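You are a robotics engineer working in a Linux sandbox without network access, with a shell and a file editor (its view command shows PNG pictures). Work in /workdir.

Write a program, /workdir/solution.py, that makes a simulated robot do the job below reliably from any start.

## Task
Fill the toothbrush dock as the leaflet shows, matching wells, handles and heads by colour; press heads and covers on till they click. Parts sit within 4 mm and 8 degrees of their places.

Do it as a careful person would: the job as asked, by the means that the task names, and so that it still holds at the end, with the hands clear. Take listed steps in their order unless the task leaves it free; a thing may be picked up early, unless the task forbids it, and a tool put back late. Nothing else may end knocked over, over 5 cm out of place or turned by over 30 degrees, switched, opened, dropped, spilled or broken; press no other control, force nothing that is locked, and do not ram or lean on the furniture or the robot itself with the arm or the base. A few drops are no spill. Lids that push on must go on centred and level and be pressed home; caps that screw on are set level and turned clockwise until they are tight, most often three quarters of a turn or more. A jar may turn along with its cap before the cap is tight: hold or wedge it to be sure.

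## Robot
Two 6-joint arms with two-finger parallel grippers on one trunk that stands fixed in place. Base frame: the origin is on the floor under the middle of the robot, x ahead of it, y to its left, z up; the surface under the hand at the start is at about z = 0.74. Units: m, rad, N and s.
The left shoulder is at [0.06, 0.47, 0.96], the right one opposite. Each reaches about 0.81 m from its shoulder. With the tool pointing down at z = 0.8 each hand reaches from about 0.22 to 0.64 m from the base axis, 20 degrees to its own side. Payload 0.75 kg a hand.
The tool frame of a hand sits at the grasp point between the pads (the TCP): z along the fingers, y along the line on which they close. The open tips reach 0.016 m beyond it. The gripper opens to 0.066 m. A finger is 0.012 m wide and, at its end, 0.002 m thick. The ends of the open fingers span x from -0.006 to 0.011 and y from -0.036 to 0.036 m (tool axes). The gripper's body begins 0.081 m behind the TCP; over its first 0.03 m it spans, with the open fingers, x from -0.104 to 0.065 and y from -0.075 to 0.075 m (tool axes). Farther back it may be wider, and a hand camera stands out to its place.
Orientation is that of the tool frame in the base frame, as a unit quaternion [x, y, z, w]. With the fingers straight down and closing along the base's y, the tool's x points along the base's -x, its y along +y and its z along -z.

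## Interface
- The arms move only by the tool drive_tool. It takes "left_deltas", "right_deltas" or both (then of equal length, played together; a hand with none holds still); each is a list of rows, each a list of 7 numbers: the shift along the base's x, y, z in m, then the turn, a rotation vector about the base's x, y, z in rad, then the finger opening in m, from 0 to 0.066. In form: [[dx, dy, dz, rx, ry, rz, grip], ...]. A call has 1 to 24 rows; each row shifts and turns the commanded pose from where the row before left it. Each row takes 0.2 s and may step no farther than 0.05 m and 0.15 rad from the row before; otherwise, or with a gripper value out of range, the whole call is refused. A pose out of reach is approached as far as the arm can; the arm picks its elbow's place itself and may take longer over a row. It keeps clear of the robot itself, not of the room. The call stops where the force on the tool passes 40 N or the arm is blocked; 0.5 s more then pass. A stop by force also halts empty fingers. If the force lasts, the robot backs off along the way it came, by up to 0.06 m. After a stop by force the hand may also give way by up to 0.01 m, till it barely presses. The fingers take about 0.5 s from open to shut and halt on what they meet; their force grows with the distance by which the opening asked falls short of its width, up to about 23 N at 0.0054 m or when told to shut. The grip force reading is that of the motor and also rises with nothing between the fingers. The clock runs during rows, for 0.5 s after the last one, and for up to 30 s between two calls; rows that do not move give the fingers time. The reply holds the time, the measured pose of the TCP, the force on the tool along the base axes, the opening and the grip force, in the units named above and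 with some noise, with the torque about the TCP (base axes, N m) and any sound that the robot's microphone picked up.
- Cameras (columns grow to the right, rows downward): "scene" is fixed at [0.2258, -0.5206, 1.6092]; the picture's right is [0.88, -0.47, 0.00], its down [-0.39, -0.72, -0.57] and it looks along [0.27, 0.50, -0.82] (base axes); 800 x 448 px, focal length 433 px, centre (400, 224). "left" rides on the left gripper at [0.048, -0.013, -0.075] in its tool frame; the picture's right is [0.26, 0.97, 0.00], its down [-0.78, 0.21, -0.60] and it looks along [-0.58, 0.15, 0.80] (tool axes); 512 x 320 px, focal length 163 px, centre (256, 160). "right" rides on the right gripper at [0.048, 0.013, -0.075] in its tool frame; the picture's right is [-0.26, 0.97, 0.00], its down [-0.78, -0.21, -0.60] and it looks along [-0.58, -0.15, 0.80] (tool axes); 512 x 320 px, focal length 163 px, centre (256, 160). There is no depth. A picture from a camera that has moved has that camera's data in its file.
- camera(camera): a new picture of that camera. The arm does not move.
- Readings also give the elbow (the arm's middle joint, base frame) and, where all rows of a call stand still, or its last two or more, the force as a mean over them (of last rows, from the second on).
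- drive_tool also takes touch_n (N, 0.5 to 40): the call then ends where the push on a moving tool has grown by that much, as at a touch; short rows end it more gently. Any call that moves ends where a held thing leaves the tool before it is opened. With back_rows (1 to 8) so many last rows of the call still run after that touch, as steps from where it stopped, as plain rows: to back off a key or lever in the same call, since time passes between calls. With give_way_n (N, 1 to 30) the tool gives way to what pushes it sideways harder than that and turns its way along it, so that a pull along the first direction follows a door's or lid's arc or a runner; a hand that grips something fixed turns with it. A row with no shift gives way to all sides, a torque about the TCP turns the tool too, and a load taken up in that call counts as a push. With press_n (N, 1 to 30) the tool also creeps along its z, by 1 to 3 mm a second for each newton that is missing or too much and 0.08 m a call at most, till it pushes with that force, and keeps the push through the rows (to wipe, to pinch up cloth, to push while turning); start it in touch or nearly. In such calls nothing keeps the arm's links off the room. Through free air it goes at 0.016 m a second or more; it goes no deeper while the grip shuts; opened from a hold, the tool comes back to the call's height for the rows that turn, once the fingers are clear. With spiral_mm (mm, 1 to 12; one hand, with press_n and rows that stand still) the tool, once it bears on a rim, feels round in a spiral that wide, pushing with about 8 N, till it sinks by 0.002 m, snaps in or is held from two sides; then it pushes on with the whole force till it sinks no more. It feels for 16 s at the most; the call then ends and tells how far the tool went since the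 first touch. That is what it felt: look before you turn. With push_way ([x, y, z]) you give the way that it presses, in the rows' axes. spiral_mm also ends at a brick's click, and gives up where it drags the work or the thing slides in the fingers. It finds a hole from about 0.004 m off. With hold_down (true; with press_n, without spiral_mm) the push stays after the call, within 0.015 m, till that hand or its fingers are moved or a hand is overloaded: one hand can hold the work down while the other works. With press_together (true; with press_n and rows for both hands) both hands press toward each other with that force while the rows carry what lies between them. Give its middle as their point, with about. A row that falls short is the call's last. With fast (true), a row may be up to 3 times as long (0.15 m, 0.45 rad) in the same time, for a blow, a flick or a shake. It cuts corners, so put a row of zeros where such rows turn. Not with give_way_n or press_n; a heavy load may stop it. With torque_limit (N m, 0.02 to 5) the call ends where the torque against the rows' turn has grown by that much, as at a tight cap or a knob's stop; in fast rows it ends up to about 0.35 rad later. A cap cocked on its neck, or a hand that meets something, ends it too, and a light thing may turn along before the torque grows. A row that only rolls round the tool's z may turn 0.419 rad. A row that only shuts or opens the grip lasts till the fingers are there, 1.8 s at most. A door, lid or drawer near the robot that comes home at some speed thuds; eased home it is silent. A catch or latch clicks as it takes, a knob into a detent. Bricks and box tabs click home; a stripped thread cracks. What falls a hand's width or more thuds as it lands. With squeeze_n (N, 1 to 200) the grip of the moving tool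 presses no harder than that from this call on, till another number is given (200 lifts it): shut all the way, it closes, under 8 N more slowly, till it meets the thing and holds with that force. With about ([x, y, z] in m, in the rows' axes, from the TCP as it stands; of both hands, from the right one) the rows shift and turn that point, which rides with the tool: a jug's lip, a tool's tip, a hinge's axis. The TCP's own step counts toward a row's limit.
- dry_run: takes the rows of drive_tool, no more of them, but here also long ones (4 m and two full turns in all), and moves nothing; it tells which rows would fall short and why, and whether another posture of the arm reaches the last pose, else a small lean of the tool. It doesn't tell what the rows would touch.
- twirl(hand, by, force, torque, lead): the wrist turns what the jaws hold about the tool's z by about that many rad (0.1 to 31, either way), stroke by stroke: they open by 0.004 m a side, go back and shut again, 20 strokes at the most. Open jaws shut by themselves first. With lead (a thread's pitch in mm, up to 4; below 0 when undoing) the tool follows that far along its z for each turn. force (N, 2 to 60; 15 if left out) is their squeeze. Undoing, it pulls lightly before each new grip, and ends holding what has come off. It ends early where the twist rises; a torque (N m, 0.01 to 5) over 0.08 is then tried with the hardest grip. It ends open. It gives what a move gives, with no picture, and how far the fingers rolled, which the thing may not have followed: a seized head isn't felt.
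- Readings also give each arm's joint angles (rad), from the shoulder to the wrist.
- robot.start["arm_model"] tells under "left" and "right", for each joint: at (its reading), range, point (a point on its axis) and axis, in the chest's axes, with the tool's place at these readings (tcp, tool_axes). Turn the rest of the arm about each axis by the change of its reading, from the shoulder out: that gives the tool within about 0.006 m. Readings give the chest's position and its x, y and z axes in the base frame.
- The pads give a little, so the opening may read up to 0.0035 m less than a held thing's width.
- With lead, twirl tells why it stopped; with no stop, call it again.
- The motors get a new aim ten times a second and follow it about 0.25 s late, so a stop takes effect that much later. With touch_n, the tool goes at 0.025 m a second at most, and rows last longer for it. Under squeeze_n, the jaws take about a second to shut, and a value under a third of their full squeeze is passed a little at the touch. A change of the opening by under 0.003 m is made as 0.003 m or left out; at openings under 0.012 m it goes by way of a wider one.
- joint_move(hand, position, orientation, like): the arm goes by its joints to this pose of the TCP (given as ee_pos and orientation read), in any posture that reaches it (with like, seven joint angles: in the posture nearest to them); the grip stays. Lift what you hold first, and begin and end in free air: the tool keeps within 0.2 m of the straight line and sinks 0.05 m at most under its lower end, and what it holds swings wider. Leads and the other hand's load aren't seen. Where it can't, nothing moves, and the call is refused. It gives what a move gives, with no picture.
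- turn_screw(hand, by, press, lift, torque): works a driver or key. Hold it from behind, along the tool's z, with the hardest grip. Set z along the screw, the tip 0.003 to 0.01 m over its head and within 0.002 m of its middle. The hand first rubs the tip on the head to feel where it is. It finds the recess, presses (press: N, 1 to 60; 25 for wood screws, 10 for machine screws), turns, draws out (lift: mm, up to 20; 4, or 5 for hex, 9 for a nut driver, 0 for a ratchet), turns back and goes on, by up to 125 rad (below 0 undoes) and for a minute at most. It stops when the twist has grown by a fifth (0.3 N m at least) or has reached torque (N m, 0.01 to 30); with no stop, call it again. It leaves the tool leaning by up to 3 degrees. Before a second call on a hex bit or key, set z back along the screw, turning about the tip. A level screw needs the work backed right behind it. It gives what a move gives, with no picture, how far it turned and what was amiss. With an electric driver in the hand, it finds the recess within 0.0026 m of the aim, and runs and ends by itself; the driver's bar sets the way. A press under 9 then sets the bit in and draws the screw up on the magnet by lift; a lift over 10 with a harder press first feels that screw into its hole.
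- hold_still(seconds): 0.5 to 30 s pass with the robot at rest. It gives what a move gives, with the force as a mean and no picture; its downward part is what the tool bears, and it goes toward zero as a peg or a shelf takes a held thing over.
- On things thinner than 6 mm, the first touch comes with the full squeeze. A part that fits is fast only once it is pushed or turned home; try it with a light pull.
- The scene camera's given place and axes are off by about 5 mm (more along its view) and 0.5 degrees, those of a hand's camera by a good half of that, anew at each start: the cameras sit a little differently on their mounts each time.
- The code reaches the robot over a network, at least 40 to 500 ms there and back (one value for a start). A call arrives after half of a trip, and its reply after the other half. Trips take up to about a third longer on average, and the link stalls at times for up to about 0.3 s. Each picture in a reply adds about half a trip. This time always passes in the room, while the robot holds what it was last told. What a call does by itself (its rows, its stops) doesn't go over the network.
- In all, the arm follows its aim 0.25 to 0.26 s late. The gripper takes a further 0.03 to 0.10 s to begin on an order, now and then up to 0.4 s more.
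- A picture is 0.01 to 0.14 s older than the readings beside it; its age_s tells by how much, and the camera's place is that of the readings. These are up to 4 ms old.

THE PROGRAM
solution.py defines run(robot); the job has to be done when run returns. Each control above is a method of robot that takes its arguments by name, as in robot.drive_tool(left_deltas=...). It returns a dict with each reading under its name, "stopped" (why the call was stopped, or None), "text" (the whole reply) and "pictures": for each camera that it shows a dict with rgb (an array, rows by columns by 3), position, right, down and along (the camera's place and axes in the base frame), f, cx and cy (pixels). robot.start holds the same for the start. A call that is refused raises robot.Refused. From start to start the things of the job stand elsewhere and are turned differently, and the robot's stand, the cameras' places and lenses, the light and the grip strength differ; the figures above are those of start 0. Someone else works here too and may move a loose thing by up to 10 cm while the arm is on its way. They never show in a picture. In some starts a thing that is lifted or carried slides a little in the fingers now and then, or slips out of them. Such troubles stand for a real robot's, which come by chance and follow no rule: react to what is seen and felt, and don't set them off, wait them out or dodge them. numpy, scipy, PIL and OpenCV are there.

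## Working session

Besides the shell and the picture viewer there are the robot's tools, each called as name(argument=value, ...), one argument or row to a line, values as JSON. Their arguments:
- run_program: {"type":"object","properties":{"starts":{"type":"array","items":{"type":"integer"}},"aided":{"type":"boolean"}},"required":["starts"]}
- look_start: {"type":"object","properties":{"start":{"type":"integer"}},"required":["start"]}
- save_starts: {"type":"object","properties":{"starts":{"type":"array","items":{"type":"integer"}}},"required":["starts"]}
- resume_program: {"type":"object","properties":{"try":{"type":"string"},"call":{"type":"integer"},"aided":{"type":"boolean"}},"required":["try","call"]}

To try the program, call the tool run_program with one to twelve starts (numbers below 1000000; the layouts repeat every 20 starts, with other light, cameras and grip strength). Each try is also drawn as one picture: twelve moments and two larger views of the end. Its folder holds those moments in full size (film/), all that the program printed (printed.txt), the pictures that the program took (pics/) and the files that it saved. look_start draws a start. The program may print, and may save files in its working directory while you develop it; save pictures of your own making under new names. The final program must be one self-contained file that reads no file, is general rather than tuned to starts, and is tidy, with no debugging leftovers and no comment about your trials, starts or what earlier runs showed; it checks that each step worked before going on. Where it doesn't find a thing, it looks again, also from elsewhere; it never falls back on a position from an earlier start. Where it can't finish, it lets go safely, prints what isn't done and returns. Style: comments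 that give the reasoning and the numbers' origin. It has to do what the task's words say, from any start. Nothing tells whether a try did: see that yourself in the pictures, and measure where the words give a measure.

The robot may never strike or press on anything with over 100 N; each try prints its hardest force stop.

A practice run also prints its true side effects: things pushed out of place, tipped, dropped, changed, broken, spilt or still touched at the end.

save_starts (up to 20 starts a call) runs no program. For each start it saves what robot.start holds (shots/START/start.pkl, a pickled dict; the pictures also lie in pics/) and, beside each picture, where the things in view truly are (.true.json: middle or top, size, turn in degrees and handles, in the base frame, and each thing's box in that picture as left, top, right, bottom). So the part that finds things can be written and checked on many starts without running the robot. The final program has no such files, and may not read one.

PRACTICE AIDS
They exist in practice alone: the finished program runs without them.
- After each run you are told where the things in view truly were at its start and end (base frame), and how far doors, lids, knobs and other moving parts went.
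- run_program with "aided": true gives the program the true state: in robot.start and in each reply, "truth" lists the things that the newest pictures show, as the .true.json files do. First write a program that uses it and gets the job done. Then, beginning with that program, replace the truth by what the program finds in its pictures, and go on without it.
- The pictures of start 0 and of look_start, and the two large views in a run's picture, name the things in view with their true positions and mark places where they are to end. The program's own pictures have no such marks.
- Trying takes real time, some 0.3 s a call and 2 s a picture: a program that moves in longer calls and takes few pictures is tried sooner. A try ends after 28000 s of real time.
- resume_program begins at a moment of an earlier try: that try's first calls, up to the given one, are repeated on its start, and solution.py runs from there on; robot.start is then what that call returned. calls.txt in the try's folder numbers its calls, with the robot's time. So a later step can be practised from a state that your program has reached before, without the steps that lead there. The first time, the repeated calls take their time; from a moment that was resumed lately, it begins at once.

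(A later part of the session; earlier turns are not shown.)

```bash
cd /workdir && sed -n 1,270p src/g_job.py
```

```text
# ---------------------------------------------------------------- the job

# Poses of the right hand (x, y, z, heading and tilt in degrees; the left one mirrors them) from which the two cameras
# see the whole table from several sides, and the pose in which it waits.
SURVEY = ((0.33, -0.39, 0.99, 80, -5), (0.36, -0.57, 0.99, 80, 15), (0.59, -0.51, 1.0, 110, 5), (0.57, -0.37, 0.99, 110, -5),
          (0.52, -0.26, 0.99, 80, -5), (0.44, -0.1, 0.99, 35, -5), (0.47, -0.14, 0.99, -50, -5), (0.3, -0.15, 1.0, 10, 40))
PARK = (0.27, -0.5, 1.05, 0, 10)
# The leaflet's steps, with the colours that each needs.
STEPS = {"handle": COLOURS, "head": COLOURS, "cover": (None,) * 4, "pump": (None,)}
PATIENCE = 5
# With arms and cameras rightly fitted, half or more of the outlines fit in every view; with a wrong fit far fewer do.
AGREEMENT = 0.42
# A well this far from both shoulders is reached only by the stretched arm, straight along the dock; the dock is then
# pulled by this way. The shut fingers have this much play in a well.
FAR_WELL, PULL, HOOK_PLAY = 0.735, 0.048, 6 * MM
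# How far things may be from where they were last seen: any thing, one that was touched, one that stands in the dock
# and was touched, and one in the fingers (tool axes), which the pads keep centred but let slide and pivot.
DRIFT = np.array([0.3 * MM, 0.3 * MM, 0, 0, 0, 0.002])
TOUCHED = np.r_[[3 * MM] * 3, [0.03] * 3]
NUDGED = np.array([MM, MM, 0, 0, 0, 0.003])
IN_HAND = np.array([1.5 * MM, 0, 1.5 * MM, 0, 0.05, 0])


def stance(hand, x, y, z, heading, tilt):
    return solve_joints(hand, np.array([x, y * SIDE[hand], z]), tool_axes(heading * SIDE[hand] * DEG, tilt * DEG))


class Job:
    def __init__(self, robot):
        self.rig, self.model, self.rng = Rig(robot), Model(), np.random.default_rng(0)
        self.mishaps, self.dock_drawn, self.failures = 0, False, (Trouble, robot.Refused)

    def things(self, kind):
        return [thing for thing in self.model.things if thing.kind == kind]

    def held(self, hand):
        return next((thing for thing in self.model.things if thing.hand == hand), None)

    def pose(self, thing):
        """Foot and axis of a part in the base frame."""
        position, axes, _ = self.model.pose(thing, self.rig.joints)
        return position, axes[:, 2]

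    def tool(self, hand):
        return self.model.true_chain(hand, self.rig.joints[hand])[:2]

    def open_seats(self, kind):
        if kind in SEAT_HEIGHT:
            # A cover shuts its handle off, so it has to wait for the head.
            handles = [part for part in self.things("handle") if part.seat] if kind == "head" else [
                head.seat.carrier for head in self.things("head") if head.seat]
            seats = [Seat(kind, handle.colour if kind == "head" else None, handle) for handle in handles]
        else:
            seats = [Seat(kind, colour, dock) for dock in self.things("dock") for colour in STEPS[kind]]
        return [seat for seat in seats if all(part.seat != seat for part in self.things(kind))]

    def sits(self, part, seat):
        """Whether the part is home: within the task's 4 mm and 8 degrees, less what the pictures may be off."""
        (foot, way), (position, axis) = seat.pose(), self.pose(part)
        return np.linalg.norm(position - foot) < 3.5 * MM and angle_between(axis, way) < 6 * DEG

    # ------------------------------------------------------------ moving

    def in_the_way(self, hand, postures):
        """Whether the other arm is too near to this one at any of the postures."""
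        world = World(self.model, hand, [self.rig.joints[OTHER[hand]]])
        return world.apart(*arm_balls(self.model, hand, np.array(postures), OPEN, self.held(hand))).min() < MARGIN

    def travel(self, hand, goal, insist=True):
        """Goes through free air to a posture. The other arm is parked if there is no way past it, and a move that
        falls short with nothing touched, as one through the straight wrist may, is taken up from where it ended."""
        rig = self.rig
        for _ in range(4):
            if hand in rig.adrift:
                rig.anchor(hand, rig.joints[hand])
            world = World(self.model, hand, [rig.joints[OTHER[hand]]])
            path = not self.in_the_way(hand, [goal]) and world.route(rig.joints[hand], goal, rig.widths[hand],
                                                                     self.held(hand), self.rng)
            if path and rig.follow(hand, path):
                return
            if not path and insist:
                self.travel(OTHER[hand], stance(OTHER[hand], *PARK), False)
        raise Trouble(f"the {hand} hand finds no free way")

    def park(self, hand):
        self.travel(hand, stance(hand, *PARK))

    def slide(self, hand, position, axes, stride=12 * MM, learn=False):
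        """Moves the tool straight to a true pose, by `stride` a row."""
        start, turned = self.tool(hand)
        shares = np.linspace(0, 1, int(np.linalg.norm(position - start) / stride) + 2)[1:, None]
        path = self.model.joints_for(hand, start + shares * (position - start),
                                     turn(shares * turn_vector(axes @ turned.T)) @ turned, self.rig.joints[hand])
        if not ((path > JOINT_LOW) & (path < JOINT_HIGH)).all():
            raise Trouble(f"the {hand} hand cannot reach")
        self.rig.glide(hand, path, learn=learn)

    def shift(self, hand, vector, stride=12 * MM):
        position, axes = self.tool(hand)
        self.slide(hand, position + vector, axes, stride)

    def settle(self, hand, hold, foot, way, tolerance):
        """Brings the hand to where a part so held has this pose. Every new command ends about 1 mm off at random, so
        it tries till the miss across the part's axis is within the tolerance, which eases as it goes."""
        goal = hold.aligned(self.tool(hand)[1], foot, way)
        for attempt in range(8):
            position, axes = self.tool(hand)
            miss = position + axes @ hold.feet[0] - foot
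            dbg('    settle', miss * 1e3)  #dev
            if (np.linalg.norm(np.cross(miss, way)) < tolerance * (1 + 0.15 * attempt) and abs(miss @ way) < 2 * MM
                    and angle_between(axes @ hold.ways[0], way) < DEG * (1 + 0.2 * attempt)):
                return
            self.slide(hand, *goal, learn=True)
        if np.linalg.norm(self.tool(hand)[0] - goal[0]) > 4 * MM:
            raise Trouble(f"the {hand} hand does not get to its place")

    # ------------------------------------------------------------ looking

    def tour(self):
        """Pictures of the whole table. After a mishap they are taken from somewhat different places."""
        for hand in SIDE:
            self.park(hand)
        views = self.rig.look("scene")
        for hand in SIDE:
            for pose in SURVEY:
                pose = pose + min(self.mishaps, 2) * self.rng.uniform(-1, 1, 5) * [0.015, 0.02, 0, 10, 5]
                postures = np.array([stance(hand, *(pose + [0, 0, rise, 0, 0])) for rise in (0, 0.04, 0.08, 0.12)])
                gaps = World(self.model, hand).clearance(postures, OPEN, self.held(hand))
                postures = postures[(gaps > 1.5 * MARGIN) & np.isfinite(strain(postures))]
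                if len(postures):
                    self.travel(hand, postures[0])
                    views += self.rig.look(hand)
            self.park(hand)
        return views

    def missing(self, kind):
        """The colours in which parts of this kind have not been found."""
        found = collections.Counter(part.colour for part in self.things(kind))
        return list((collections.Counter(STEPS[kind]) - found).elements())

    def survey(self):
        """Looks at the whole table, forgets what is not where it was, and seeks all that is missing. At first, and
        whenever the views disagree, the errors of arms and cameras are fitted afresh as more things are known."""
        model, views = self.model, self.tour()
        self.views = views  #dev
        first = not model.things
        if not first:
            self.revise(views)
        elif not find_dock(model, views):
            raise Trouble("the dock is not in sight")
        afresh = first or model.worst_fit(views) < AGREEMENT
        search = Search(model, views)
        search.find_boards()
        # The large and coloured things come first: they refine the cameras, and hide no more of the rest.
        for kinds in (["handle"], ["pump", "head"], ["cover"]):
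            if afresh:
                model.calibrate(views)
            for kind in kinds:
                for colour in self.missing(kind):
                    search.find_part(kind, colour)
        if afresh:
            model.update(views, (4, 3, 2), afresh=True)
        say('  worst fit %.2f' % model.worst_fit(views), 'afresh', afresh)  #dev
        if first and self.mishaps < 2 and model.worst_fit(views) < AGREEMENT:
            self.model = Model()
            raise Trouble("the pictures do not agree")
        for board in self.things("board"):
            spots = np.reshape([(head.position - board.position) @ board.axes for head in self.things("head")], (-1, 3))
            across = spots[(np.abs(spots) < [0.1, 0.065, 0.02]).all(1), 1]
            if len(across) and not len(board.pegs):
                board.pegs = PEGS * [1, -np.sign(across.mean()), 1, 1]
        for kind in STEPS:
            for seat, part in itertools.product(self.open_seats(kind), self.things(kind)):
                if part.colour == seat.colour and not part.hand and not part.seat and self.sits(part, seat):
                    part.seat = seat
        say('survey t %.0f' % self.rig.reply['t'], len(model.things), 'things; missing', [(k, c) for k in STEPS for c in self.missing(k)])  #dev

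    def revise(self, views):
        """Fits the known things to a new tour. What has clicked onto a handle goes where that goes."""
        model = self.model
        for thing in model.things:
            model.loosen(thing, IN_HAND if thing.hand else NUDGED if thing.seat or thing.kind in BOXES else TOUCHED)
        dock = self.things("dock")[0]
        if dock.lost or unseen(*model.support(model.measure_all(views, model.cov, 2))[dock]):
            Search(model, views).follow_dock(dock, [part for part in model.things if part.seat])
            dock.lost = False
        support = model.update(views, (6, 3, 2))
        dbg('revise', *[f'{thing} {support[thing].astype(int)}' for thing in model.things])  #dev
        for thing in list(model.things):
            if thing.seat and thing.seat.carrier is not dock:
                gone = thing.seat.carrier not in model.things
            else:
                gone = thing is not dock and not thing.hand and (thing.lost or support[thing][0] < 0.3 * support[thing][1] + 5)
            if gone:
                say('  gone', thing)  #dev
                model.remove(thing)

    def inspect(self, *things):
        """Fits all things to new pictures and gives their support. These ones, and all loose parts, must not be
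        missing where they should show."""
        model = self.model
        resting = [thing for thing in model.things if not thing.hand]
        for thing in resting:
            model.loosen(thing, DRIFT)
        views = self.rig.look(*SIDE, "scene")
        support = model.update(views, (10, 5, 2), only=resting)
        for part in filter(None, map(self.held, SIDE)):
            support[part] = model.pursue(views, part, IN_HAND, self.rng)
        self.views = views  #dev
        say('  look', *[f'{thing} {np.int_(support[thing])}' for thing in things], '| low:', *[f'{thing} {np.int_(s)}' for thing, s in support.items() if s[0] < 0.35 * s[1] and s[1] > 15])  #dev
        self.check(*things)  #dev
        for thing in model.things:
            if (thing in things or thing.kind in PROFILES and not thing.seat) and unseen(*support[thing]):
                self.lose(thing)
        return support

    def lose(self, thing):
        """The thing is then sought anew in the next survey; till then it still counts as something in the way."""
        thing.lost = not thing.hand and not thing.seat
        raise Trouble(f"the {thing} is not where it was")

    def watch(self, hand, points, postures):
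        """Puts the idle hand where it sees the points from the side and is clear of the other's postures."""
        worker = OTHER[hand]
        axes = self.model.true_chain(worker, postures[-1])[1]
        q = viewpoint(World(self.model, hand, [self.rig.joints[worker], *postures]), self.rig.joints[hand], points,
                      arm_balls(self.model, worker, postures[-1][None], 0.03), axes[:, 2] - axes[:, 0])
        self.travel(hand, stance(hand, *PARK) if q is None else q)

    # ------------------------------------------------------------ handling

    def grips(self, hand, part):
        """Whether the opening fits the part, whose thinnest stretch worth holding has half its full width."""
        return part.radius - MM < self.rig.widths[hand] < 2 * part.radius + 2 * MM

    def take(self, part, plan):
        """Takes the part and lifts it; gives False, having touched nothing, if the plan no longer fits its pose."""
        rig, model, hand, hold = self.rig, self.model, plan.hand, plan.hold
        position, axes = model.true_chain(hand, plan.here)[:2]
        before = model.joints_for(hand, position - STAND_OFF * axes[:, 2], axes, plan.here)
        if self.in_the_way(hand, [plan.here]):
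            self.park(OTHER[hand])
        self.travel(hand, before)
        model.loosen(part, TOUCHED * ([1, 1, 0.1, 0.1, 0.1, 0] if part.axes[2, 2] > 0.95 else [1, 1, 0.2, 0.5, 0.5, 2]))
        # From this near, more than half of a part's outline fits. A little less will do once it was sought anew.
        fits, due = self.inspect(part)[part]
        if fits < max((0.5 - 0.03 * self.mishaps) * due, 25):
            self.lose(part)
        goal = hold.aligned(axes, *self.pose(part))
        if np.linalg.norm(goal[0] - position) > 6 * MM or angle_between(goal[1][:, 1], axes[:, 1]) > 8 * DEG:
            return False
        rig.fingers(hand, hold.widths(part)[0] + 2 * TAKING_GAP)
        self.slide(hand, *goal)
        self.settle(hand, hold, *self.pose(part), 1.2 * MM)
        rig.fingers(hand, 0)
        say('  width %.1f' % (rig.widths[hand] * 1e3))  #dev
        if not self.grips(hand, part):
            self.let_go(hand, part)
            model.remove(part)
            raise Trouble(f"the {part} is not in the fingers")
        model.hand_over(part, hand, rig.joints)
        # The pads centre the part and turn it square to them.
        part.position[1] = 0
        part.axes = frame_along(unit(part.axes[:, 2] * [1, 0, 1]))
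        model.forget(part, slice(None))
        model.loosen(part, [MM, 0.4 * MM, MM, 0.015, 0.02, 0.015])
        self.shift(hand, LIFT * UP, 8 * MM)
        return True

    def let_go(self, hand, part):
```

```bash
cd /workdir && sed -n 270,520p src/g_job.py; cat src/h_run.py; cat build.py; ls src work
```

```text
    def let_go(self, hand, part):
        rig = self.rig
        rig.push(hand, rig.joints[hand], 0 * UP)
        # The opening reads about 1.5 mm less than the width of what is held.
        rig.fingers(hand, rig.widths[hand] + 1.5 * MM + 2 * LEAVING_GAP if part.hand else 2 * (part.radius + TAKING_GAP))
        if part.hand:
            self.model.hand_over(part, None, rig.joints)
            self.model.loosen(part, TOUCHED)
        self.shift(hand, -STAND_OFF * self.tool(hand)[1][:, 2])
        rig.fingers(hand, OPEN)

    def carry(self, part, plan, foot, way, lowest, height):
        """Brings the held part to `height` over a pose; the other hand watches it and what lies below, to `lowest`."""
        model, hand = self.model, plan.hand
        axes = model.true_chain(hand, plan.there)[1]
        over = model.joints_for(hand, *plan.hold.aligned(axes, foot + height * UP, way), plan.there)
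        sight = OTHER[hand], foot + np.outer(np.linspace(lowest, height + 0.055, 6), UP)
        self.watch(*sight, [*np.linspace(self.rig.joints[hand], over, 4)[1:-1], plan.there, over])
        watching = self.rig.command[OTHER[hand]]
        self.travel(hand, over)
        if self.rig.command[OTHER[hand]] is not watching:
            self.watch(*sight, [plan.there, over])

    def look_in_hand(self, part, *others):
        if not self.grips(part.hand, part):
            raise Trouble(f"the {part} has slipped")
        for other in others:
            self.model.loosen(other, NUDGED)
        self.inspect(part, *others)

    def height(self, part, seat):
        foot, way = seat.pose()
        return (self.pose(part)[0] - foot) @ way

    def lower(self, part, seat, height):
        """Moves the held part to `height` over its seat; tells whether it got there."""
        foot, way = seat.pose()
        self.slide(part.hand, *Hold.of(part).aligned(self.tool(part.hand)[1], foot + height * way, way), 4 * MM)
        say('  stage %.0f' % (height * 1e3), (self.pose(part)[0] - foot) * 1e3, np.array(self.rig.reply[part.hand + '_contact_force']))  #dev
        return self.height(part, seat) < height + 3 * MM

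    def insert(self, part, seat):
        """Lines the part up by the pictures and lowers it; where it lands on a rim, it lifts it and starts again."""
        first, *stages = np.array(STAGES[part.kind]) * MM
        for _ in range(4):
            for _ in range(2):
                self.look_in_hand(part, seat.carrier)
                foot, way = seat.pose()
                self.settle(part.hand, Hold.of(part), foot + first * way, way, 0.8 * MM)
            # A stage may also be missed by the arm's own scatter, so each gets a second command.
            if all(self.lower(part, seat, height) or self.lower(part, seat, height - MM) for height in stages):
                return
            self.lower(part, seat, first + 3 * MM)
        raise Trouble(f"the {part} does not go in")

    def press(self, part, seat):
        """Pushes the part home along its seat's axis: lightly into a well, and harder and harder, up to the 30 N that
        a push fit may need, till a head or cover clicks. Tells whether it did."""
        rig, hand, (foot, way), clicks = self.rig, part.hand, seat.pose(), self.rig.clicks
        for force in (5, 10, 15, 20, 25, 30) if part.kind in SEAT_HEIGHT else (4,):
            aim = Hold.of(part).aligned(self.tool(hand)[1], foot + self.height(part, seat) * way, way)
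            rig.push(hand, self.model.joints_for(hand, *aim, rig.joints[hand]), -force * way)
            say('  push', force, (self.pose(part)[0] - foot) * 1e3, np.array(self.rig.reply[hand + '_contact_force']))  #dev
            if rig.clicks > clicks:
                return True
        return part.kind not in SEAT_HEIGHT

    def fit(self, part, seat, plan):
        rig, hand = self.rig, plan.hand
        self.carry(part, plan, *seat.pose(), -0.03 if part.kind in SEAT_HEIGHT else WELL_DEPTH + 3 * MM,
                   (STAGES[part.kind][0] + 8) * MM)
        clicks = rig.clicks
        self.insert(part, seat)
        for _ in range(3):
            if rig.clicks > clicks or self.press(part, seat):
                break
            rig.push(hand, rig.joints[hand], 0 * UP)
            self.look_in_hand(part, seat.carrier)
        clicked = rig.clicks > clicks
        part.seat = seat if clicked else None
        self.let_go(hand, part)
        self.model.loosen(seat.carrier, NUDGED)
        self.inspect(part, seat.carrier)
        say('  final', (self.pose(part)[0] - seat.pose()[0]) * 1e3, 'tilt %.1f' % (angle_between(self.pose(part)[1], seat.pose()[1]) / DEG), 'clicked', clicked)  #dev
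        if not clicked and not self.sits(part, seat):
            raise Trouble(f"the {part} is not home")
        part.seat = seat
        self.mishaps = 0

    def set_aside(self, part, stop, plan):
        """Stands or lays the held part on the table."""
        hand, (foot, way) = plan.hand, stop
        self.carry(part, plan, foot, way, 0, LIFT)
        self.look_in_hand(part)
        for height in (6 * MM, 0):
            self.slide(hand, *Hold.of(part).aligned(self.tool(hand)[1], foot + height * UP, way), 5 * MM)
        self.rig.push(hand, self.rig.joints[hand], -4 * UP)
        self.let_go(hand, part)
        self.inspect(part)

    def move(self, part, seat, plan, stop):
        say('aside' if stop else 'fit', part, plan.hand, 't %.0f' % self.rig.reply['t'], 'cost %.2f' % plan.cost, 'slant %.0f' % (angle_between(-plan.hold.ways[0], UP) / DEG), plan.hold.feet[0] * 1e3, 'q', plan.there, *((stop[0] * 1e3, stop[1]) if stop else ()))  #dev
        if part.hand or self.take(part, plan):
            if stop:
                self.set_aside(part, stop, plan)
            else:
                self.fit(part, seat, plan)

    def withdraw(self, hand):
        """Gets a hand out of whatever it was in at a mishap: a held part straight up, empty fingers straight back."""
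        part, world = self.held(hand), World(self.model, hand)
        if part and not self.grips(hand, part):
            self.model.remove(part)
        elif part and part.seat:
            self.let_go(hand, part)
        elif part and world.clearance(self.rig.joints[hand][None], self.rig.widths[hand], part)[0] < 0:
            self.shift(hand, STAGES[part.kind][0] * MM * UP, 6 * MM)
        if not self.held(hand) and self.rig.grip[hand] < OPEN:
            if world.clearance(self.rig.joints[hand][None], OPEN)[0] < MARGIN:
                self.shift(hand, -STAND_OFF * self.tool(hand)[1][:, 2])
            self.rig.fingers(hand, OPEN)

    # ------------------------------------------------------------ the steps of the leaflet

    def planner(self, kind):
        return Planner(self.model, self.rig.joints, kind, self.rng, self.mishaps)

    def put_away(self, part):
        """Brings a part whose turn it is not to a free place on the table."""
        seats = self.open_seats(part.kind) if part.kind == "pump" else []
        _, plan, stop = self.planner(part.kind).by_stop(part, seats[0] if seats else None)
        if plan:
            self.move(part, None, plan, stop)

    def make_room(self, kind):
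        """Puts away what lies on the dock, and what leans on the board that the parts of this kind stand on: taking
        them jolts the board, and a cover that drops off its edge rolls far enough to leave the table."""
        def on(part, box):
            points = (part.position + part.solid.corners @ part.axes.T - box.position) @ box.axes
            return (np.abs(points[:, :2]) < box.solid.half[:2] - 5 * MM).all(1).any()

        loose = [part for part in self.model.things if part.kind in PROFILES and not part.seat]
        boards = [board for board in self.things("board")
                  if any(part.kind == kind and part.axes[2, 2] > 0.95 and on(part, board) for part in loose)]
        # Twice round, since one part may be out of reach till another is gone. A cover with one end on a board
        # slopes by 8 in 84 mm.
        for part in 2 * loose:
            slope = abs(part.axes[2, 2])
            if slope < 0.95 and any(on(part, box) for box in self.things("dock") + (boards if slope > 0.055 else [])):
                self.put_away(part)

    def draw_dock(self):
        """A far well cannot be reached past the brushes in the nearer ones. Such a dock is pulled nearer and more
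        across the arm's way while it is empty, by the shut fingers in its nearest well. Its middle moves by about
        4 cm and it turns by about 10 degrees, well within what the task allows."""
        model, dock = self.model, self.things("dock")[0]
        near, far = sorted((dock.position + dock.axes @ [well, 0, BOXES["dock"][2]] for well in WELLS[[0, -1]]),
                           key=lambda well: well[0])
        reach, along = min((far - shoulder for shoulder in SHOULDER.values()), key=np.linalg.norm), unit(far - near)
        if self.dock_drawn or np.hypot(*reach[:2]) < FAR_WELL or along[0] < 0.7 or any(part.seat for part in model.things):
            return
        corners, world = dock.position + dock.solid.corners @ dock.axes.T, World(model, "left", ignore=[dock])
        for slant, pull in ((45, PULL), (0, 0.8 * PULL)):
            way = -about(2, slant * DEG * np.sign(np.cross(reach, along)[2])) @ along
            inside = near - 5 * MM * UP + np.outer([0, pull + HOOK_PLAY, pull], way)
            spots = np.array([inside[0] + STAND_OFF * UP, *inside, inside[-1] + STAND_OFF * UP])
            if world.distance(corners + pull * way).min() > 5 * MM and (found := hook(model, spots, [dock])):
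                break
        else:
            return
        hand, before = found[0], dock.position
        self.travel(hand, found[1])
        self.inspect(dock)
        self.rig.fingers(hand, 0)
        axes = self.tool(hand)[1]
        path = spots + dock.position - before - axes @ PADS
        self.slide(hand, path[1], axes, 6 * MM)
        if np.linalg.norm(self.tool(hand)[0] - path[1]) > 4 * MM:
            raise Trouble("the fingers do not go into the well")
        self.dock_drawn = dock.lost = True
        for position in path[2:]:
            self.slide(hand, position, axes, 5 * MM)
            say('  pulled', (self.tool(hand)[0] - position) * 1e3, np.array(self.rig.reply[hand + '_contact_force']))  #dev
        self.rig.fingers(hand, OPEN)
        self.survey()
        say('  dock moved', (dock.position - before) * 1e3, 'turned %.1f' % (angle_between(np.sign(dock.axes[0, 0]) * dock.axes[:, 0], along) / DEG))  #dev

    def step(self, kind):
        """Fits all parts of one kind. A part takes one move, or two with a stop; the rest is for surprises."""
        for _ in range(4 * len(STEPS[kind]) + 2):
            seats, held = self.open_seats(kind), [part for part in self.model.things if part.hand]
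            if not seats:
                return
            if held and held[0].kind != kind:
                self.put_away(held[0])
                continue
            move = self.planner(kind).next_move(seats, held or [part for part in self.things(kind) if not part.seat])
            if not move:
                break
            self.move(*move)
        raise Trouble(f"a {kind} is missing or out of reach")

    def work(self):
        """Takes the steps in their order. After a mishap it looks at the whole table again and goes on from what it
        finds there; a step that has failed PATIENCE times in a row is left undone."""
        steps = list(STEPS)
        for _ in range(len(STEPS) * PATIENCE + 10):
            kind = steps[0]
            try:
                for hand in SIDE:
                    with contextlib.suppress(*self.failures):
                        self.withdraw(hand)
                self.survey()
                if self.mishaps < 2 and any(map(self.missing, steps)):
                    raise Trouble("not all parts are in sight")
                for kind in steps:
                    if not any(map(self.held, SIDE)):
                        self.make_room(kind)
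                        self.draw_dock()
                    self.step(kind)
                return
            except self.failures as trouble:
                print(f"looking again, since {trouble}")
                dbg(f"TROUBLE {trouble}")  #dev
                self.mishaps += 1
                if self.mishaps >= PATIENCE:
                    steps.remove(kind)
                    self.mishaps = 0
                if not steps:
                    return

    def finish(self):
        """Puts down what is still held, takes the hands away, and tells what is not done."""
        for hand in SIDE:
            for _ in range(3):
                with contextlib.suppress(*self.failures):
                    self.withdraw(hand)
                    if self.held(hand):
                        self.put_away(self.held(hand))
                    self.park(hand)
                    break
        undone = [f"{count} x {kind}" for kind in STEPS
                  for count in [len(STEPS[kind]) - sum(bool(part.seat) for part in self.things(kind))] if count]
        print("not done: " + ", ".join(undone) if undone else "the dock is filled")
def run(robot):
    job = Job(robot)
    job.work()
    job.finish()
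import glob,sys
src='\n\n'.join(open(f).read() for f in sorted(glob.glob('/workdir/src/[a-y]_*.py')))
open('/workdir/work/sol.py','w').write(src)
if len(sys.argv)>1:
    if sys.argv[1]!='final': src+='\n\n'+open('/workdir/work/dev.py').read()+''.join('\n\n'+open('/workdir/work/'+f+'.py').read() for f in sys.argv[1:] if f!='dev')
    else: src=''.join(l for l in src.splitlines(True) if not l.rstrip().endswith('#dev'))
    open('/workdir/solution.py','w').write(src)
src:
a_geometry.py
b_things.py
c_vision.py
d_search.py
e_motion.py
f_planning.py
g_job.py
h_run.py

work:
__pycache__
a.txt
a1.py
a2.py
a3.py
a4.py
a5.py
a6.py
b.txt
dev.py
dv.py
ev.py
ew.py
fing.pkl
fing.py
fit0.py
fit1.py
fit2.py
fit3.py
kin.py
m0.pkl
m0.png
m1.pkl
m1.png
m2.pkl
m2.png
m3.pkl
m3.png
m4.pkl
m4.png
m5.pkl
m6.pkl
m7.pkl
m_a5.pkl
mont.py
mv1.pkl
mv14.pkl
o1.txt
o2.txt
p_all.py
p_cross.py
p_one.py
p_press.py
p_probe.py
p_servo.py
p_survey.py
s_cover.png
s_handle.png
s_head.png
s_pump.png
show.py
sol.py
src_ctx3
src_ctx4
src_ctx5
t1.py
t10.py
t11.py
t12.py
t13.py
t14.py
t15.py
t16.py
t17.py
t18.py
t19.py
t2.py
t20.py
t21.py
t22.py
t3.py
t30.py
t31.py
t4.py
t40.py
t41.py
t42.py
t43.py
t44.py
t45.py
t46.py
t47.py
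t48.py
t49.py
t5.py
t50.py
t51.py
t6.py
t7.py
t8.py
t9.py
v0.py
z.png
z2.png
```

```bash
cd /workdir && cat src/d_search.py; cat work/dev.py work/p_all.py
```

```text
# ---------------------------------------------------------------- finding the things

# The part of the table that the hands can reach, as a grid of cells: rows along x, columns along y.
CELL = 3 * MM
CORNER = np.array([0.24, -0.66])
GRID = (184, 440)
CELLS = CORNER + CELL * np.moveaxis(np.indices(GRID), 0, -1)
DOCK_DOUBT = [0.03, 0.03, 0, 0, 0, 0.2]


def rectify(view, image, height):
    """The picture laid out on the grid at a height; black where the camera does not look."""
    plane = np.array([[0, CELL, CORNER[0]], [CELL, 0, CORNER[1]], [0, 0, height]])
    plane[:, 2] -= view.position
    mapping = np.array([[view.focal, 0, view.centre[0]], [0, view.focal, view.centre[1]], [0, 0, 1]]) @ view.axes.T @ plane
    flat = cv2.warpPerspective(image, mapping, GRID[::-1], flags=cv2.INTER_LINEAR | cv2.WARP_INVERSE_MAP)
    flat[np.add.outer(mapping[2, 1] * np.arange(GRID[0]), mapping[2, 0] * np.arange(GRID[1])) < 0.02 - mapping[2, 2]] = 0
    return flat


def sample(grid, points):
    """Values of a grid at points (x, y)."""
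    return ndimage.map_coordinates(grid, np.moveaxis((points - CORNER) / CELL, -1, 0), order=1)


def shifted_grid(grid, shift):
    """Each cell gets the value that lies `shift` (x, y) from it."""
    move = np.array([[1, 0, -shift[1] / CELL], [0, 1, -shift[0] / CELL]])
    return cv2.warpAffine(grid, move, GRID[::-1])


def peak(grid):
    cell = np.unravel_index(grid.argmax(), GRID)
    return grid[cell], CELLS[cell]


def find_rings(view):
    """The row of coloured rings in one view: its strength, and for each ring seen its colour and middle. The view may
    be some degrees off, so each ring may lie 9 mm from its place in the row."""
    shades = tones(rectify(view, view.image, TABLE + BOXES["dock"][2]))
    radius = CELL * np.hypot(*(np.indices((23, 23)) - 11))
    band, hole, beyond = (np.abs(radius - middle * MM) < half * MM for middle, half in ((20, 3), (0, 11), (30, 3)))
    kernel = band / band.sum() - hole / hole.sum() - beyond / beyond.sum()
    rings = np.array([cv2.filter2D(LOOKS[colour](*shades), -1, kernel) for colour in COLOURS])
    loose = cv2.dilate(np.maximum(rings.max(0), 0), np.ones((5, 5)))
    rows = []
    for heading in np.arange(0, 180, 4) * DEG:
        slots = np.outer(WELLS[:4] - WELLS[:4].mean(), [np.cos(heading), np.sin(heading)])
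        strength, middle = peak(sum(shifted_grid(loose, slot) for slot in slots))
        rows.append((strength, middle + slots))
    strength, slots = max(rows, key=lambda row: row[0])
    found = {}
    for slot in slots:
        near = np.linalg.norm(CELLS - slot, axis=2) < 12 * MM
        (value, middle), colour = max(((peak(ring * near), colour) for ring, colour in zip(rings, COLOURS)),
                                      key=lambda option: option[0][0])
        if value > 0.35:
            found[colour] = middle
    return strength, found


def find_dock(model, views):
    """Finds the dock by its rings, and by their middles takes the coarse errors out of the arms and cameras."""
    for view in views:
        model.aim(view)
    rows = sorted(((*find_rings(view), view) for view in views), key=lambda row: -row[0])
    whole = [rings for _, rings, _ in rows if len(rings) == 4]
    if not whole:
        return None
    # The leaflet shows rings too, but only the dock's lie at the same place in all views.
    middles = np.array([np.mean(list(rings.values()), 0) for rings in whole])
    best = (np.linalg.norm(middles[:, None] - middles, axis=2) < 0.06).sum(1).argmax()
    colours, spots = list(whole[best]), list(whole[best].values())
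    rows = [(view, rings) for _, rings, view in rows
            if len(rings) >= 2 and all(np.linalg.norm(rings[c] - whole[best][c]) < 0.08 for c in rings)]
    way, height = unit(spots[3] - spots[0]), TABLE + BOXES["dock"][2]
    dock = Thing("dock", tuple(colours), [*(middles[best] - way * WELLS[:4].mean()), TABLE],
                 about(2, np.arctan2(way[1], way[0])))
    model.add(dock, DOCK_DOUBT)
    measured = []
    for view, rings in rows:
        pixels = view.project(np.array([[*middle, height] for middle in rings.values()]))[0]
        local = [[WELLS[colours.index(colour)], 0, BOXES["dock"][2]] for colour in rings]
        measured.append((view, Edges(owner=np.full(pixels.size, len(model.things) - 1), local=np.repeat(local, 2, 0),
                                     normals=np.tile(np.eye(2), (len(pixels), 1)), distance=pixels.ravel(),
                                     group=np.arange(pixels.size))))
    start, change = model.snapshot(), np.zeros(len(model.cov))
    for reach in (80, 40, 20, 10, 8, 8):
        for _, edges in measured:
            edges.reach = np.full(len(edges.owner), reach)
        change, cov = model.solve(measured, start, change)
    model.cov = cov
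    # The dock's grey body runs on for 100 mm beyond the rings at the pump's end, and for 35 mm at the other.
    centre = dock.position + dock.axes[:, 0] * WELLS[:4].mean()
    beyond = np.array([[along, across, 0] for along in (135, 150, 165) for across in (-28, 28)]) * MM @ dock.axes.T
    longer = 0
    for view in views:
        model.aim(view)
        grey = LOOKS["grey"](*tones(rectify(view, view.image, height)))
        longer += sample(grey, (centre + beyond)[:, :2]).sum() - sample(grey, (centre - beyond)[:, :2]).sum()
    if longer < 0:
        model.remove(dock)
        dock = Thing("dock", dock.colour[::-1], 2 * centre - dock.position, dock.axes @ about(2, np.pi))
        model.add(dock, DOCK_DOUBT)
    model.update(views, (10, 6, 3, 2))
    return dock


# Heights at which the table is sliced, up to the top of a covered brush in the dock.
SLICE = 6 * MM
LEVELS = TABLE + SLICE * np.arange(0.5, 30)
SPACE = np.float32([np.dstack([CELLS, np.full(GRID, height)]) for height in LEVELS])
# What each part shows along its axis: (look, heights in mm).
MARKS = {"handle": [("own", (8, 24, 40, 56, 72, 88, 104))], "head": [("own", (3, 9, 15, 21, 27, 33))],
         "cover": [("clear", (14, 23, 32, 41, 50, 59, 69, 79)), ("bright", (4,))],
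         "pump": [("red", (25, 33, 110, 120)), ("white", (60, 80))]}
LYING_DOUBT = np.r_[[5 * MM] * 3, [0.08] * 3]
STANDING_DOUBT = np.r_[5 * MM, 5 * MM, 0.7 * MM, 0.01, 0.01, 0]


def ground(model, point):
    """The height of what a part stands on at this place."""
    for thing in model.things:
        if thing.kind in BOXES and (np.abs((point - thing.position) @ thing.axes)[:2] < thing.solid.half[:2]).all():
            return TABLE + BOXES[thing.kind][2] - WELL_DEPTH * (thing.kind == "dock")
    return TABLE


def free_depths(model):
    """How far ahead the table is free in its middle and at its sides. The leaflet and other things stand behind the
    work, and no nearer than 0.67 and 0.61 m."""
    x, y, _ = np.concatenate([[[0.67, 0, 0], [0.61, 1, 0]]] + [thing.position + thing.solid.corners @ thing.axes.T
                                                               for thing in model.things if not thing.hand]).T
    return x[np.abs(y) < 0.27].max(), x[np.abs(y) > 0.27].max()


def cell_of(points):
    return np.roll((points - SPACE[0, 0, 0]) / [CELL, CELL, SLICE], 1, -1)


def silhouettes(model, view, things):
    mask = np.zeros(view.rgb.shape[:2], np.uint8)
    for thing in things:
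        position, axes, _ = model.pose(thing, view.joints)
        pixels, seen = view.project(position + thing.solid.corners @ axes.T, border=-2000)
        if seen.any():
            cv2.fillConvexPoly(mask, cv2.convexHull(pixels[seen].round().astype(np.int32)), 1)
    return mask


class Search:
    """Finds things in a set of views. A point in space belongs to a thing if all the views that show it see the thing's
    look there. Pixels of the robot and of things already known have no vote; near pixels count for more."""

    def __init__(self, model, views):
        self.model, self.views, self.rng = model, views, np.random.default_rng(0)
        self.shades = [tones(view.image) for view in views]
        self.weights = []
        for view, shades in zip(views, self.shades):
            model.aim(view)
            pixels = np.moveaxis(np.indices(view.rgb.shape[:2])[::-1], 0, -1)
            rays = unit(np.dstack([(pixels - view.centre) / view.focal, np.ones(view.rgb.shape[:2])]) @ view.axes.T)
            pixel_size = (view.position[2] - TABLE) / np.maximum(-rays[..., 2], 0.2) / view.focal
            robot = cv2.dilate(LOOKS["black"](*shades), np.ones((3, 3)))
            self.weights.append(((1 - robot) * np.minimum(2 * MM / pixel_size, 1) ** 2).astype(np.float32))

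    def match(self, look, view, shades):
        match = LOOKS[look](*shades)
        if look == "clear":
            boards = silhouettes(self.model, view, [thing for thing in self.model.things if thing.kind == "board"])
            on_wood = cv2.erode(boards, np.ones((3, 3))) > 0
            match = np.where(on_wood, step(0.33 - np.abs(shades[1] - shades[0]), 0.04), match)
        return match

    def votes(self, look, levels=LEVELS):
        """The share of views that see this look, for each cell at each level."""
        total = np.zeros((len(levels), *GRID, 2), np.float32)
        for view, shades, weight in zip(self.views, self.shades, self.weights):
            self.model.aim(view)
            known = silhouettes(self.model, view, [thing for thing in self.model.things if thing.kind != "board"])
            weight = weight * (cv2.dilate(known, np.ones((3, 3))) == 0)
            both = np.dstack([weight * self.match(look, view, shades), weight]).astype(np.float32)
            for layer, height in zip(total, levels):
                layer += rectify(view, both, height)
        return total[..., 0] / (total[..., 1] + 0.5)

    def confirm(self, options, doubt):
        """Fits each guess to the outlines, and keeps the one with most support if that is enough."""
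        model, best = self.model, None
        errors, cov, before = model.errors, model.cov.copy(), model.snapshot()
        points = options[0].position + options[0].solid.corners @ options[0].axes.T
        worth = [weight[tuple(pixels[seen].astype(int).T[::-1])].sum()
                 for view, weight in zip(self.views, self.weights) for pixels, seen in [view.project(points)]]
        views = [self.views[index] for index in np.argsort(worth)[-8:]]
        for thing in options:
            model.add(thing, doubt)
            fits, due = model.update(views, (6, 3, 2), only=[thing])[thing]
            dbg('   ', thing, thing.position * 1e3, thing.axes[:, 2], fits, due)  #dev
            if fits > max(0.3 * due, 15) and (best is None or fits > best[0]):
                best = fits, thing, model.snapshot(), model.cov.copy()
            model.remove(thing)
            model.restore(before, np.zeros(len(cov)))
            model.cov = cov.copy()
        if best:
            model.add(best[1], doubt)
            model.cov = best[3]
            model.restore(best[2], np.zeros(len(model.cov)))

    def follow_dock(self, dock, load):
        """Finds the known dock at a new place by the colours round its wells, and moves what it holds along."""
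        radius = CELL * np.hypot(*(np.indices((23, 23)) - 11))
        band, beyond = (np.abs(radius - middle * MM) < 3 * MM for middle in (20, 30))
        things, self.model.things = self.model.things, []
        votes = [self.votes(colour, [TABLE + BOXES["dock"][2]])[0] for colour in dock.colour]
        self.model.things = things
        rings = [cv2.filter2D(grid, -1, band / band.sum() - beyond / beyond.sum()) for grid in votes]
        (strength, middle), axes = max(
            ((peak(sum(shifted_grid(ring, well * axes[:2, 0]) for ring, well in zip(rings, WELLS))), axes)
             for axes in about(2, np.arange(0, 360, 2) * DEG)), key=lambda guess: guess[0][0])
        dbg('dock again', strength, middle)  #dev
        if strength < 0.8:
            raise Trouble("the dock is not in sight")
        origin, turned = dock.position, axes @ dock.axes.T
        for thing in [dock, *load]:
            thing.position, thing.axes = [*middle, TABLE] + turned @ (thing.position - origin), turned @ thing.axes
            self.model.loosen(thing, [5 * MM, 5 * MM, 0, 0, 0, 0.03])

    def find_boards(self):
        wood = self.votes("wood", [TABLE + BOXES["board"][2]])[0]
        offsets, guesses = CELL * np.moveaxis(np.indices((91, 91)) - 45, 0, -1), []
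        for heading in np.arange(0, 180, 4) * DEG:
            beyond = (np.abs(offsets @ about(2, heading)[:2, :2]) - np.array(BOXES["board"][:2]) / 2).max(2)
            inside, border = beyond < 0, np.abs(beyond - 10 * MM) < 6 * MM
            guesses.append((cv2.filter2D(wood, -1, inside / inside.sum() - border / border.sum()), heading))
        for _ in range(2 - sum(thing.kind == "board" for thing in self.model.things)):
            free = np.ones(GRID)
            for thing in self.model.things:
                free *= thing.kind != "board" or np.linalg.norm(CELLS - thing.position[:2], axis=2) > 0.15
            (score, middle), heading = max(((peak(grid * free), heading) for grid, heading in guesses),
                                           key=lambda guess: guess[0][0])
            dbg('board', score)  #dev
            if score < 0.3 or not self.confirm([Thing("board", None, [*middle, TABLE], about(2, heading))],
                                               [8 * MM, 8 * MM, 0, 0, 0, 0.06]):
                return

    def guess(self, shape, marks):
        """Lays a part's marks through the strongest votes in all directions, then improves the best ones at random.
        Gives the strength, foot and direction of the best."""
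        def score(feet, ways):
            values = [ndimage.map_coordinates(grid, cell_of(feet[:, None] + heights[:, None] * ways[:, None]).T, order=1)
                      for grid, heights in marks]
            lowest = np.minimum(feet[:, 2], feet[:, 2] + shape.length * ways[:, 2])
            sunk = np.maximum(TABLE + shape.radius * np.hypot(*ways[:, :2].T) - lowest - 4 * MM, 0)
            return np.sqrt(np.concatenate(values)).mean(0) ** 2 + 0.05 * (ways[:, 2] > 0.99) - 20 * sunk

        grid, heights = marks[0]
        seeds = np.nonzero(grid == ndimage.maximum_filter(grid, (3, 5, 5)))
        seeds = SPACE[seeds][np.argsort(-grid[seeds])[:16]]
        ways = unit(np.vstack([UP, self.rng.normal(size=(400, 3)) * [1, 1, 0.4]]))
        feet = (seeds[:, None, None] - heights[:, None, None] * ways).reshape(-1, 3)
        ways = np.tile(ways, (len(seeds) * len(heights), 1))
        for spread in np.array([4, 3, 2, 2, 1, 0]) * MM:
            best = np.argsort(-score(feet, ways))[:10].repeat(60)
            tops = feet[best] + shape.length * ways[best] + self.rng.normal(size=(600, 3)) * spread
            feet = feet[best] + self.rng.normal(size=(600, 3)) * spread
            ways = unit(tops - feet)
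        return score(feet[:1], ways[:1])[0], feet[0], ways[0]

    def find_part(self, kind, colour):
        shape = Thing(kind, colour, np.zeros(3), EYE)
        blur = 0.4 * shape.radius / np.array([SLICE, CELL, CELL])
        # The leaflet's drawings, which begin 3 cm over the table, would pass for parts.
        x, y, z = np.moveaxis(SPACE, -1, 0)
        real = (x < free_depths(self.model)[0]) | (np.abs(y) > 0.33) | (z < TABLE + 0.03)
        marks = [(ndimage.gaussian_filter(real * self.votes(colour if look == "own" else look), blur, mode="constant"),
                  np.array(heights) * MM) for look, heights in MARKS[kind]]
        grid, heights = marks[0]
        for _ in range(3):
            strength, foot, way = self.guess(shape, marks)
            dbg(shape, 'strength %.2f' % strength, foot * 1e3, way)  #dev
            if strength < 0.2:
                break
            # The votes may mistake one end for the other; the outlines decide. What is nearly upright stands.
            ends = [(foot, way), (foot + (heights[0] + heights[-1]) * way, -way)]
            if abs(way[2]) > 0.93:
                middle = foot + heights.mean() * way
                ends = [(np.r_[middle[:2], ground(self.model, middle)], UP)]
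            found = self.confirm([Thing(kind, colour, foot, frame_along(way)) for foot, way in ends],
                                 LYING_DOUBT if len(ends) > 1 else STANDING_DOUBT)
            if found:
                return found
            along = np.clip((SPACE - foot) @ way, 0, shape.length)
            grid *= np.linalg.norm(SPACE - foot - along[..., None] * way, axis=3) > shape.radius
        return None
# ---- dev hooks
import pickle as _pk, time as _time
np.set_printoptions(precision=1,suppress=True,linewidth=200)
LOG=dict(views=[],moves=[],truth={},events=[])
class Spy:
    def __init__(s,robot): s._r=robot; s.start=robot.start; s.Refused=robot.Refused; s.n=0; s.keys=set(); s.truth=robot.start.get('truth',[])
    def __getattr__(s,k):
        def f(**kw):
            s.n+=1; r=getattr(s._r,k)(**kw)
            if k!='camera':
                odd=[l for l in r['text'].split('\n') if not l.startswith(('t:','left_','right_','chest','left joints','right joints','truth'))]
                if odd: say('  !!',s.n,' | '.join(odd)[:200])
                new=set(r)-s.keys; s.keys|=new
                if new: dbg('keys',new)
            if k=='camera':
                s.truth=r.get('truth',[])
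                for t in s.truth: LOG['truth'][(t['name'],tuple(t['centre']))]=t
            return r
        return f
_look,_glide=Rig.look,Rig.glide
def _l(s,*c):
    V=_look(s,*c)
    for v in V: LOG['views'].append(dict(camera=v.camera,rgb=v.rgb,f=v.focal,centre=v.centre,given=v.given,joints=v.joints,widths=v.widths,n=s.robot.n,truth=s.robot.truth))
    return V
def _g(s,hand,path,*a,**k):
    q0=s.joints[hand].copy(); tr=s.trim[hand].copy(); r=_glide(s,hand,path,*a,**k)
    LOG['moves'].append((hand,q0,np.array(path),s.joints[hand].copy(),tr,s.command[hand].copy(),s.robot.n)); return r
Rig.look,Rig.glide=_l,_g
def dump(): _pk.dump(LOG,open('log.pkl','wb'))
_lines=open('debug.txt','w')
def dbg(*a): print(*a,file=_lines,flush=True)
def say(*a): print(*a); dbg(*a)
def _check(s,*things):
    dbg('   event',len(LOG['events']))
    T=list({(t['name'],tuple(t['centre'])):t for v in LOG['views'][-3:] for t in v['truth']}.values())
    for th in things:
        p,a=s.pose(th); c=p+a*(th.length/2 if th.kind not in BOXES else th.solid.half[2])
        cand=[t for t in T if th.kind==t['name'].split()[-1] and (th.colour not in COLOURS or th.colour in t['name'])]
        if cand:
            t=min(cand,key=lambda t:np.linalg.norm(c-t['centre'])); say('   vs truth',th,(c-t['centre'])*1e3,'tilt %.1f/%d'%(angle_between(a,UP)/DEG,t['tilt']),t['foot_top_z'],'hold',th.position*1e3 if th.hand else '')
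    LOG['events'].append((len(LOG['views']),_pk.dumps(s.model.__dict__['errors']),[(t.kind,t.colour,t.position.copy(),t.axes.copy(),t.hand) for t in s.model.things]))
Job.check=_check
def run(robot):
    job=Job(Spy(robot))
    try:
        job.work(); job.finish()
    except Exception:
        import traceback; dbg(traceback.format_exc()); print(traceback.format_exc()[-300:])
    dump()
say=dbg
```

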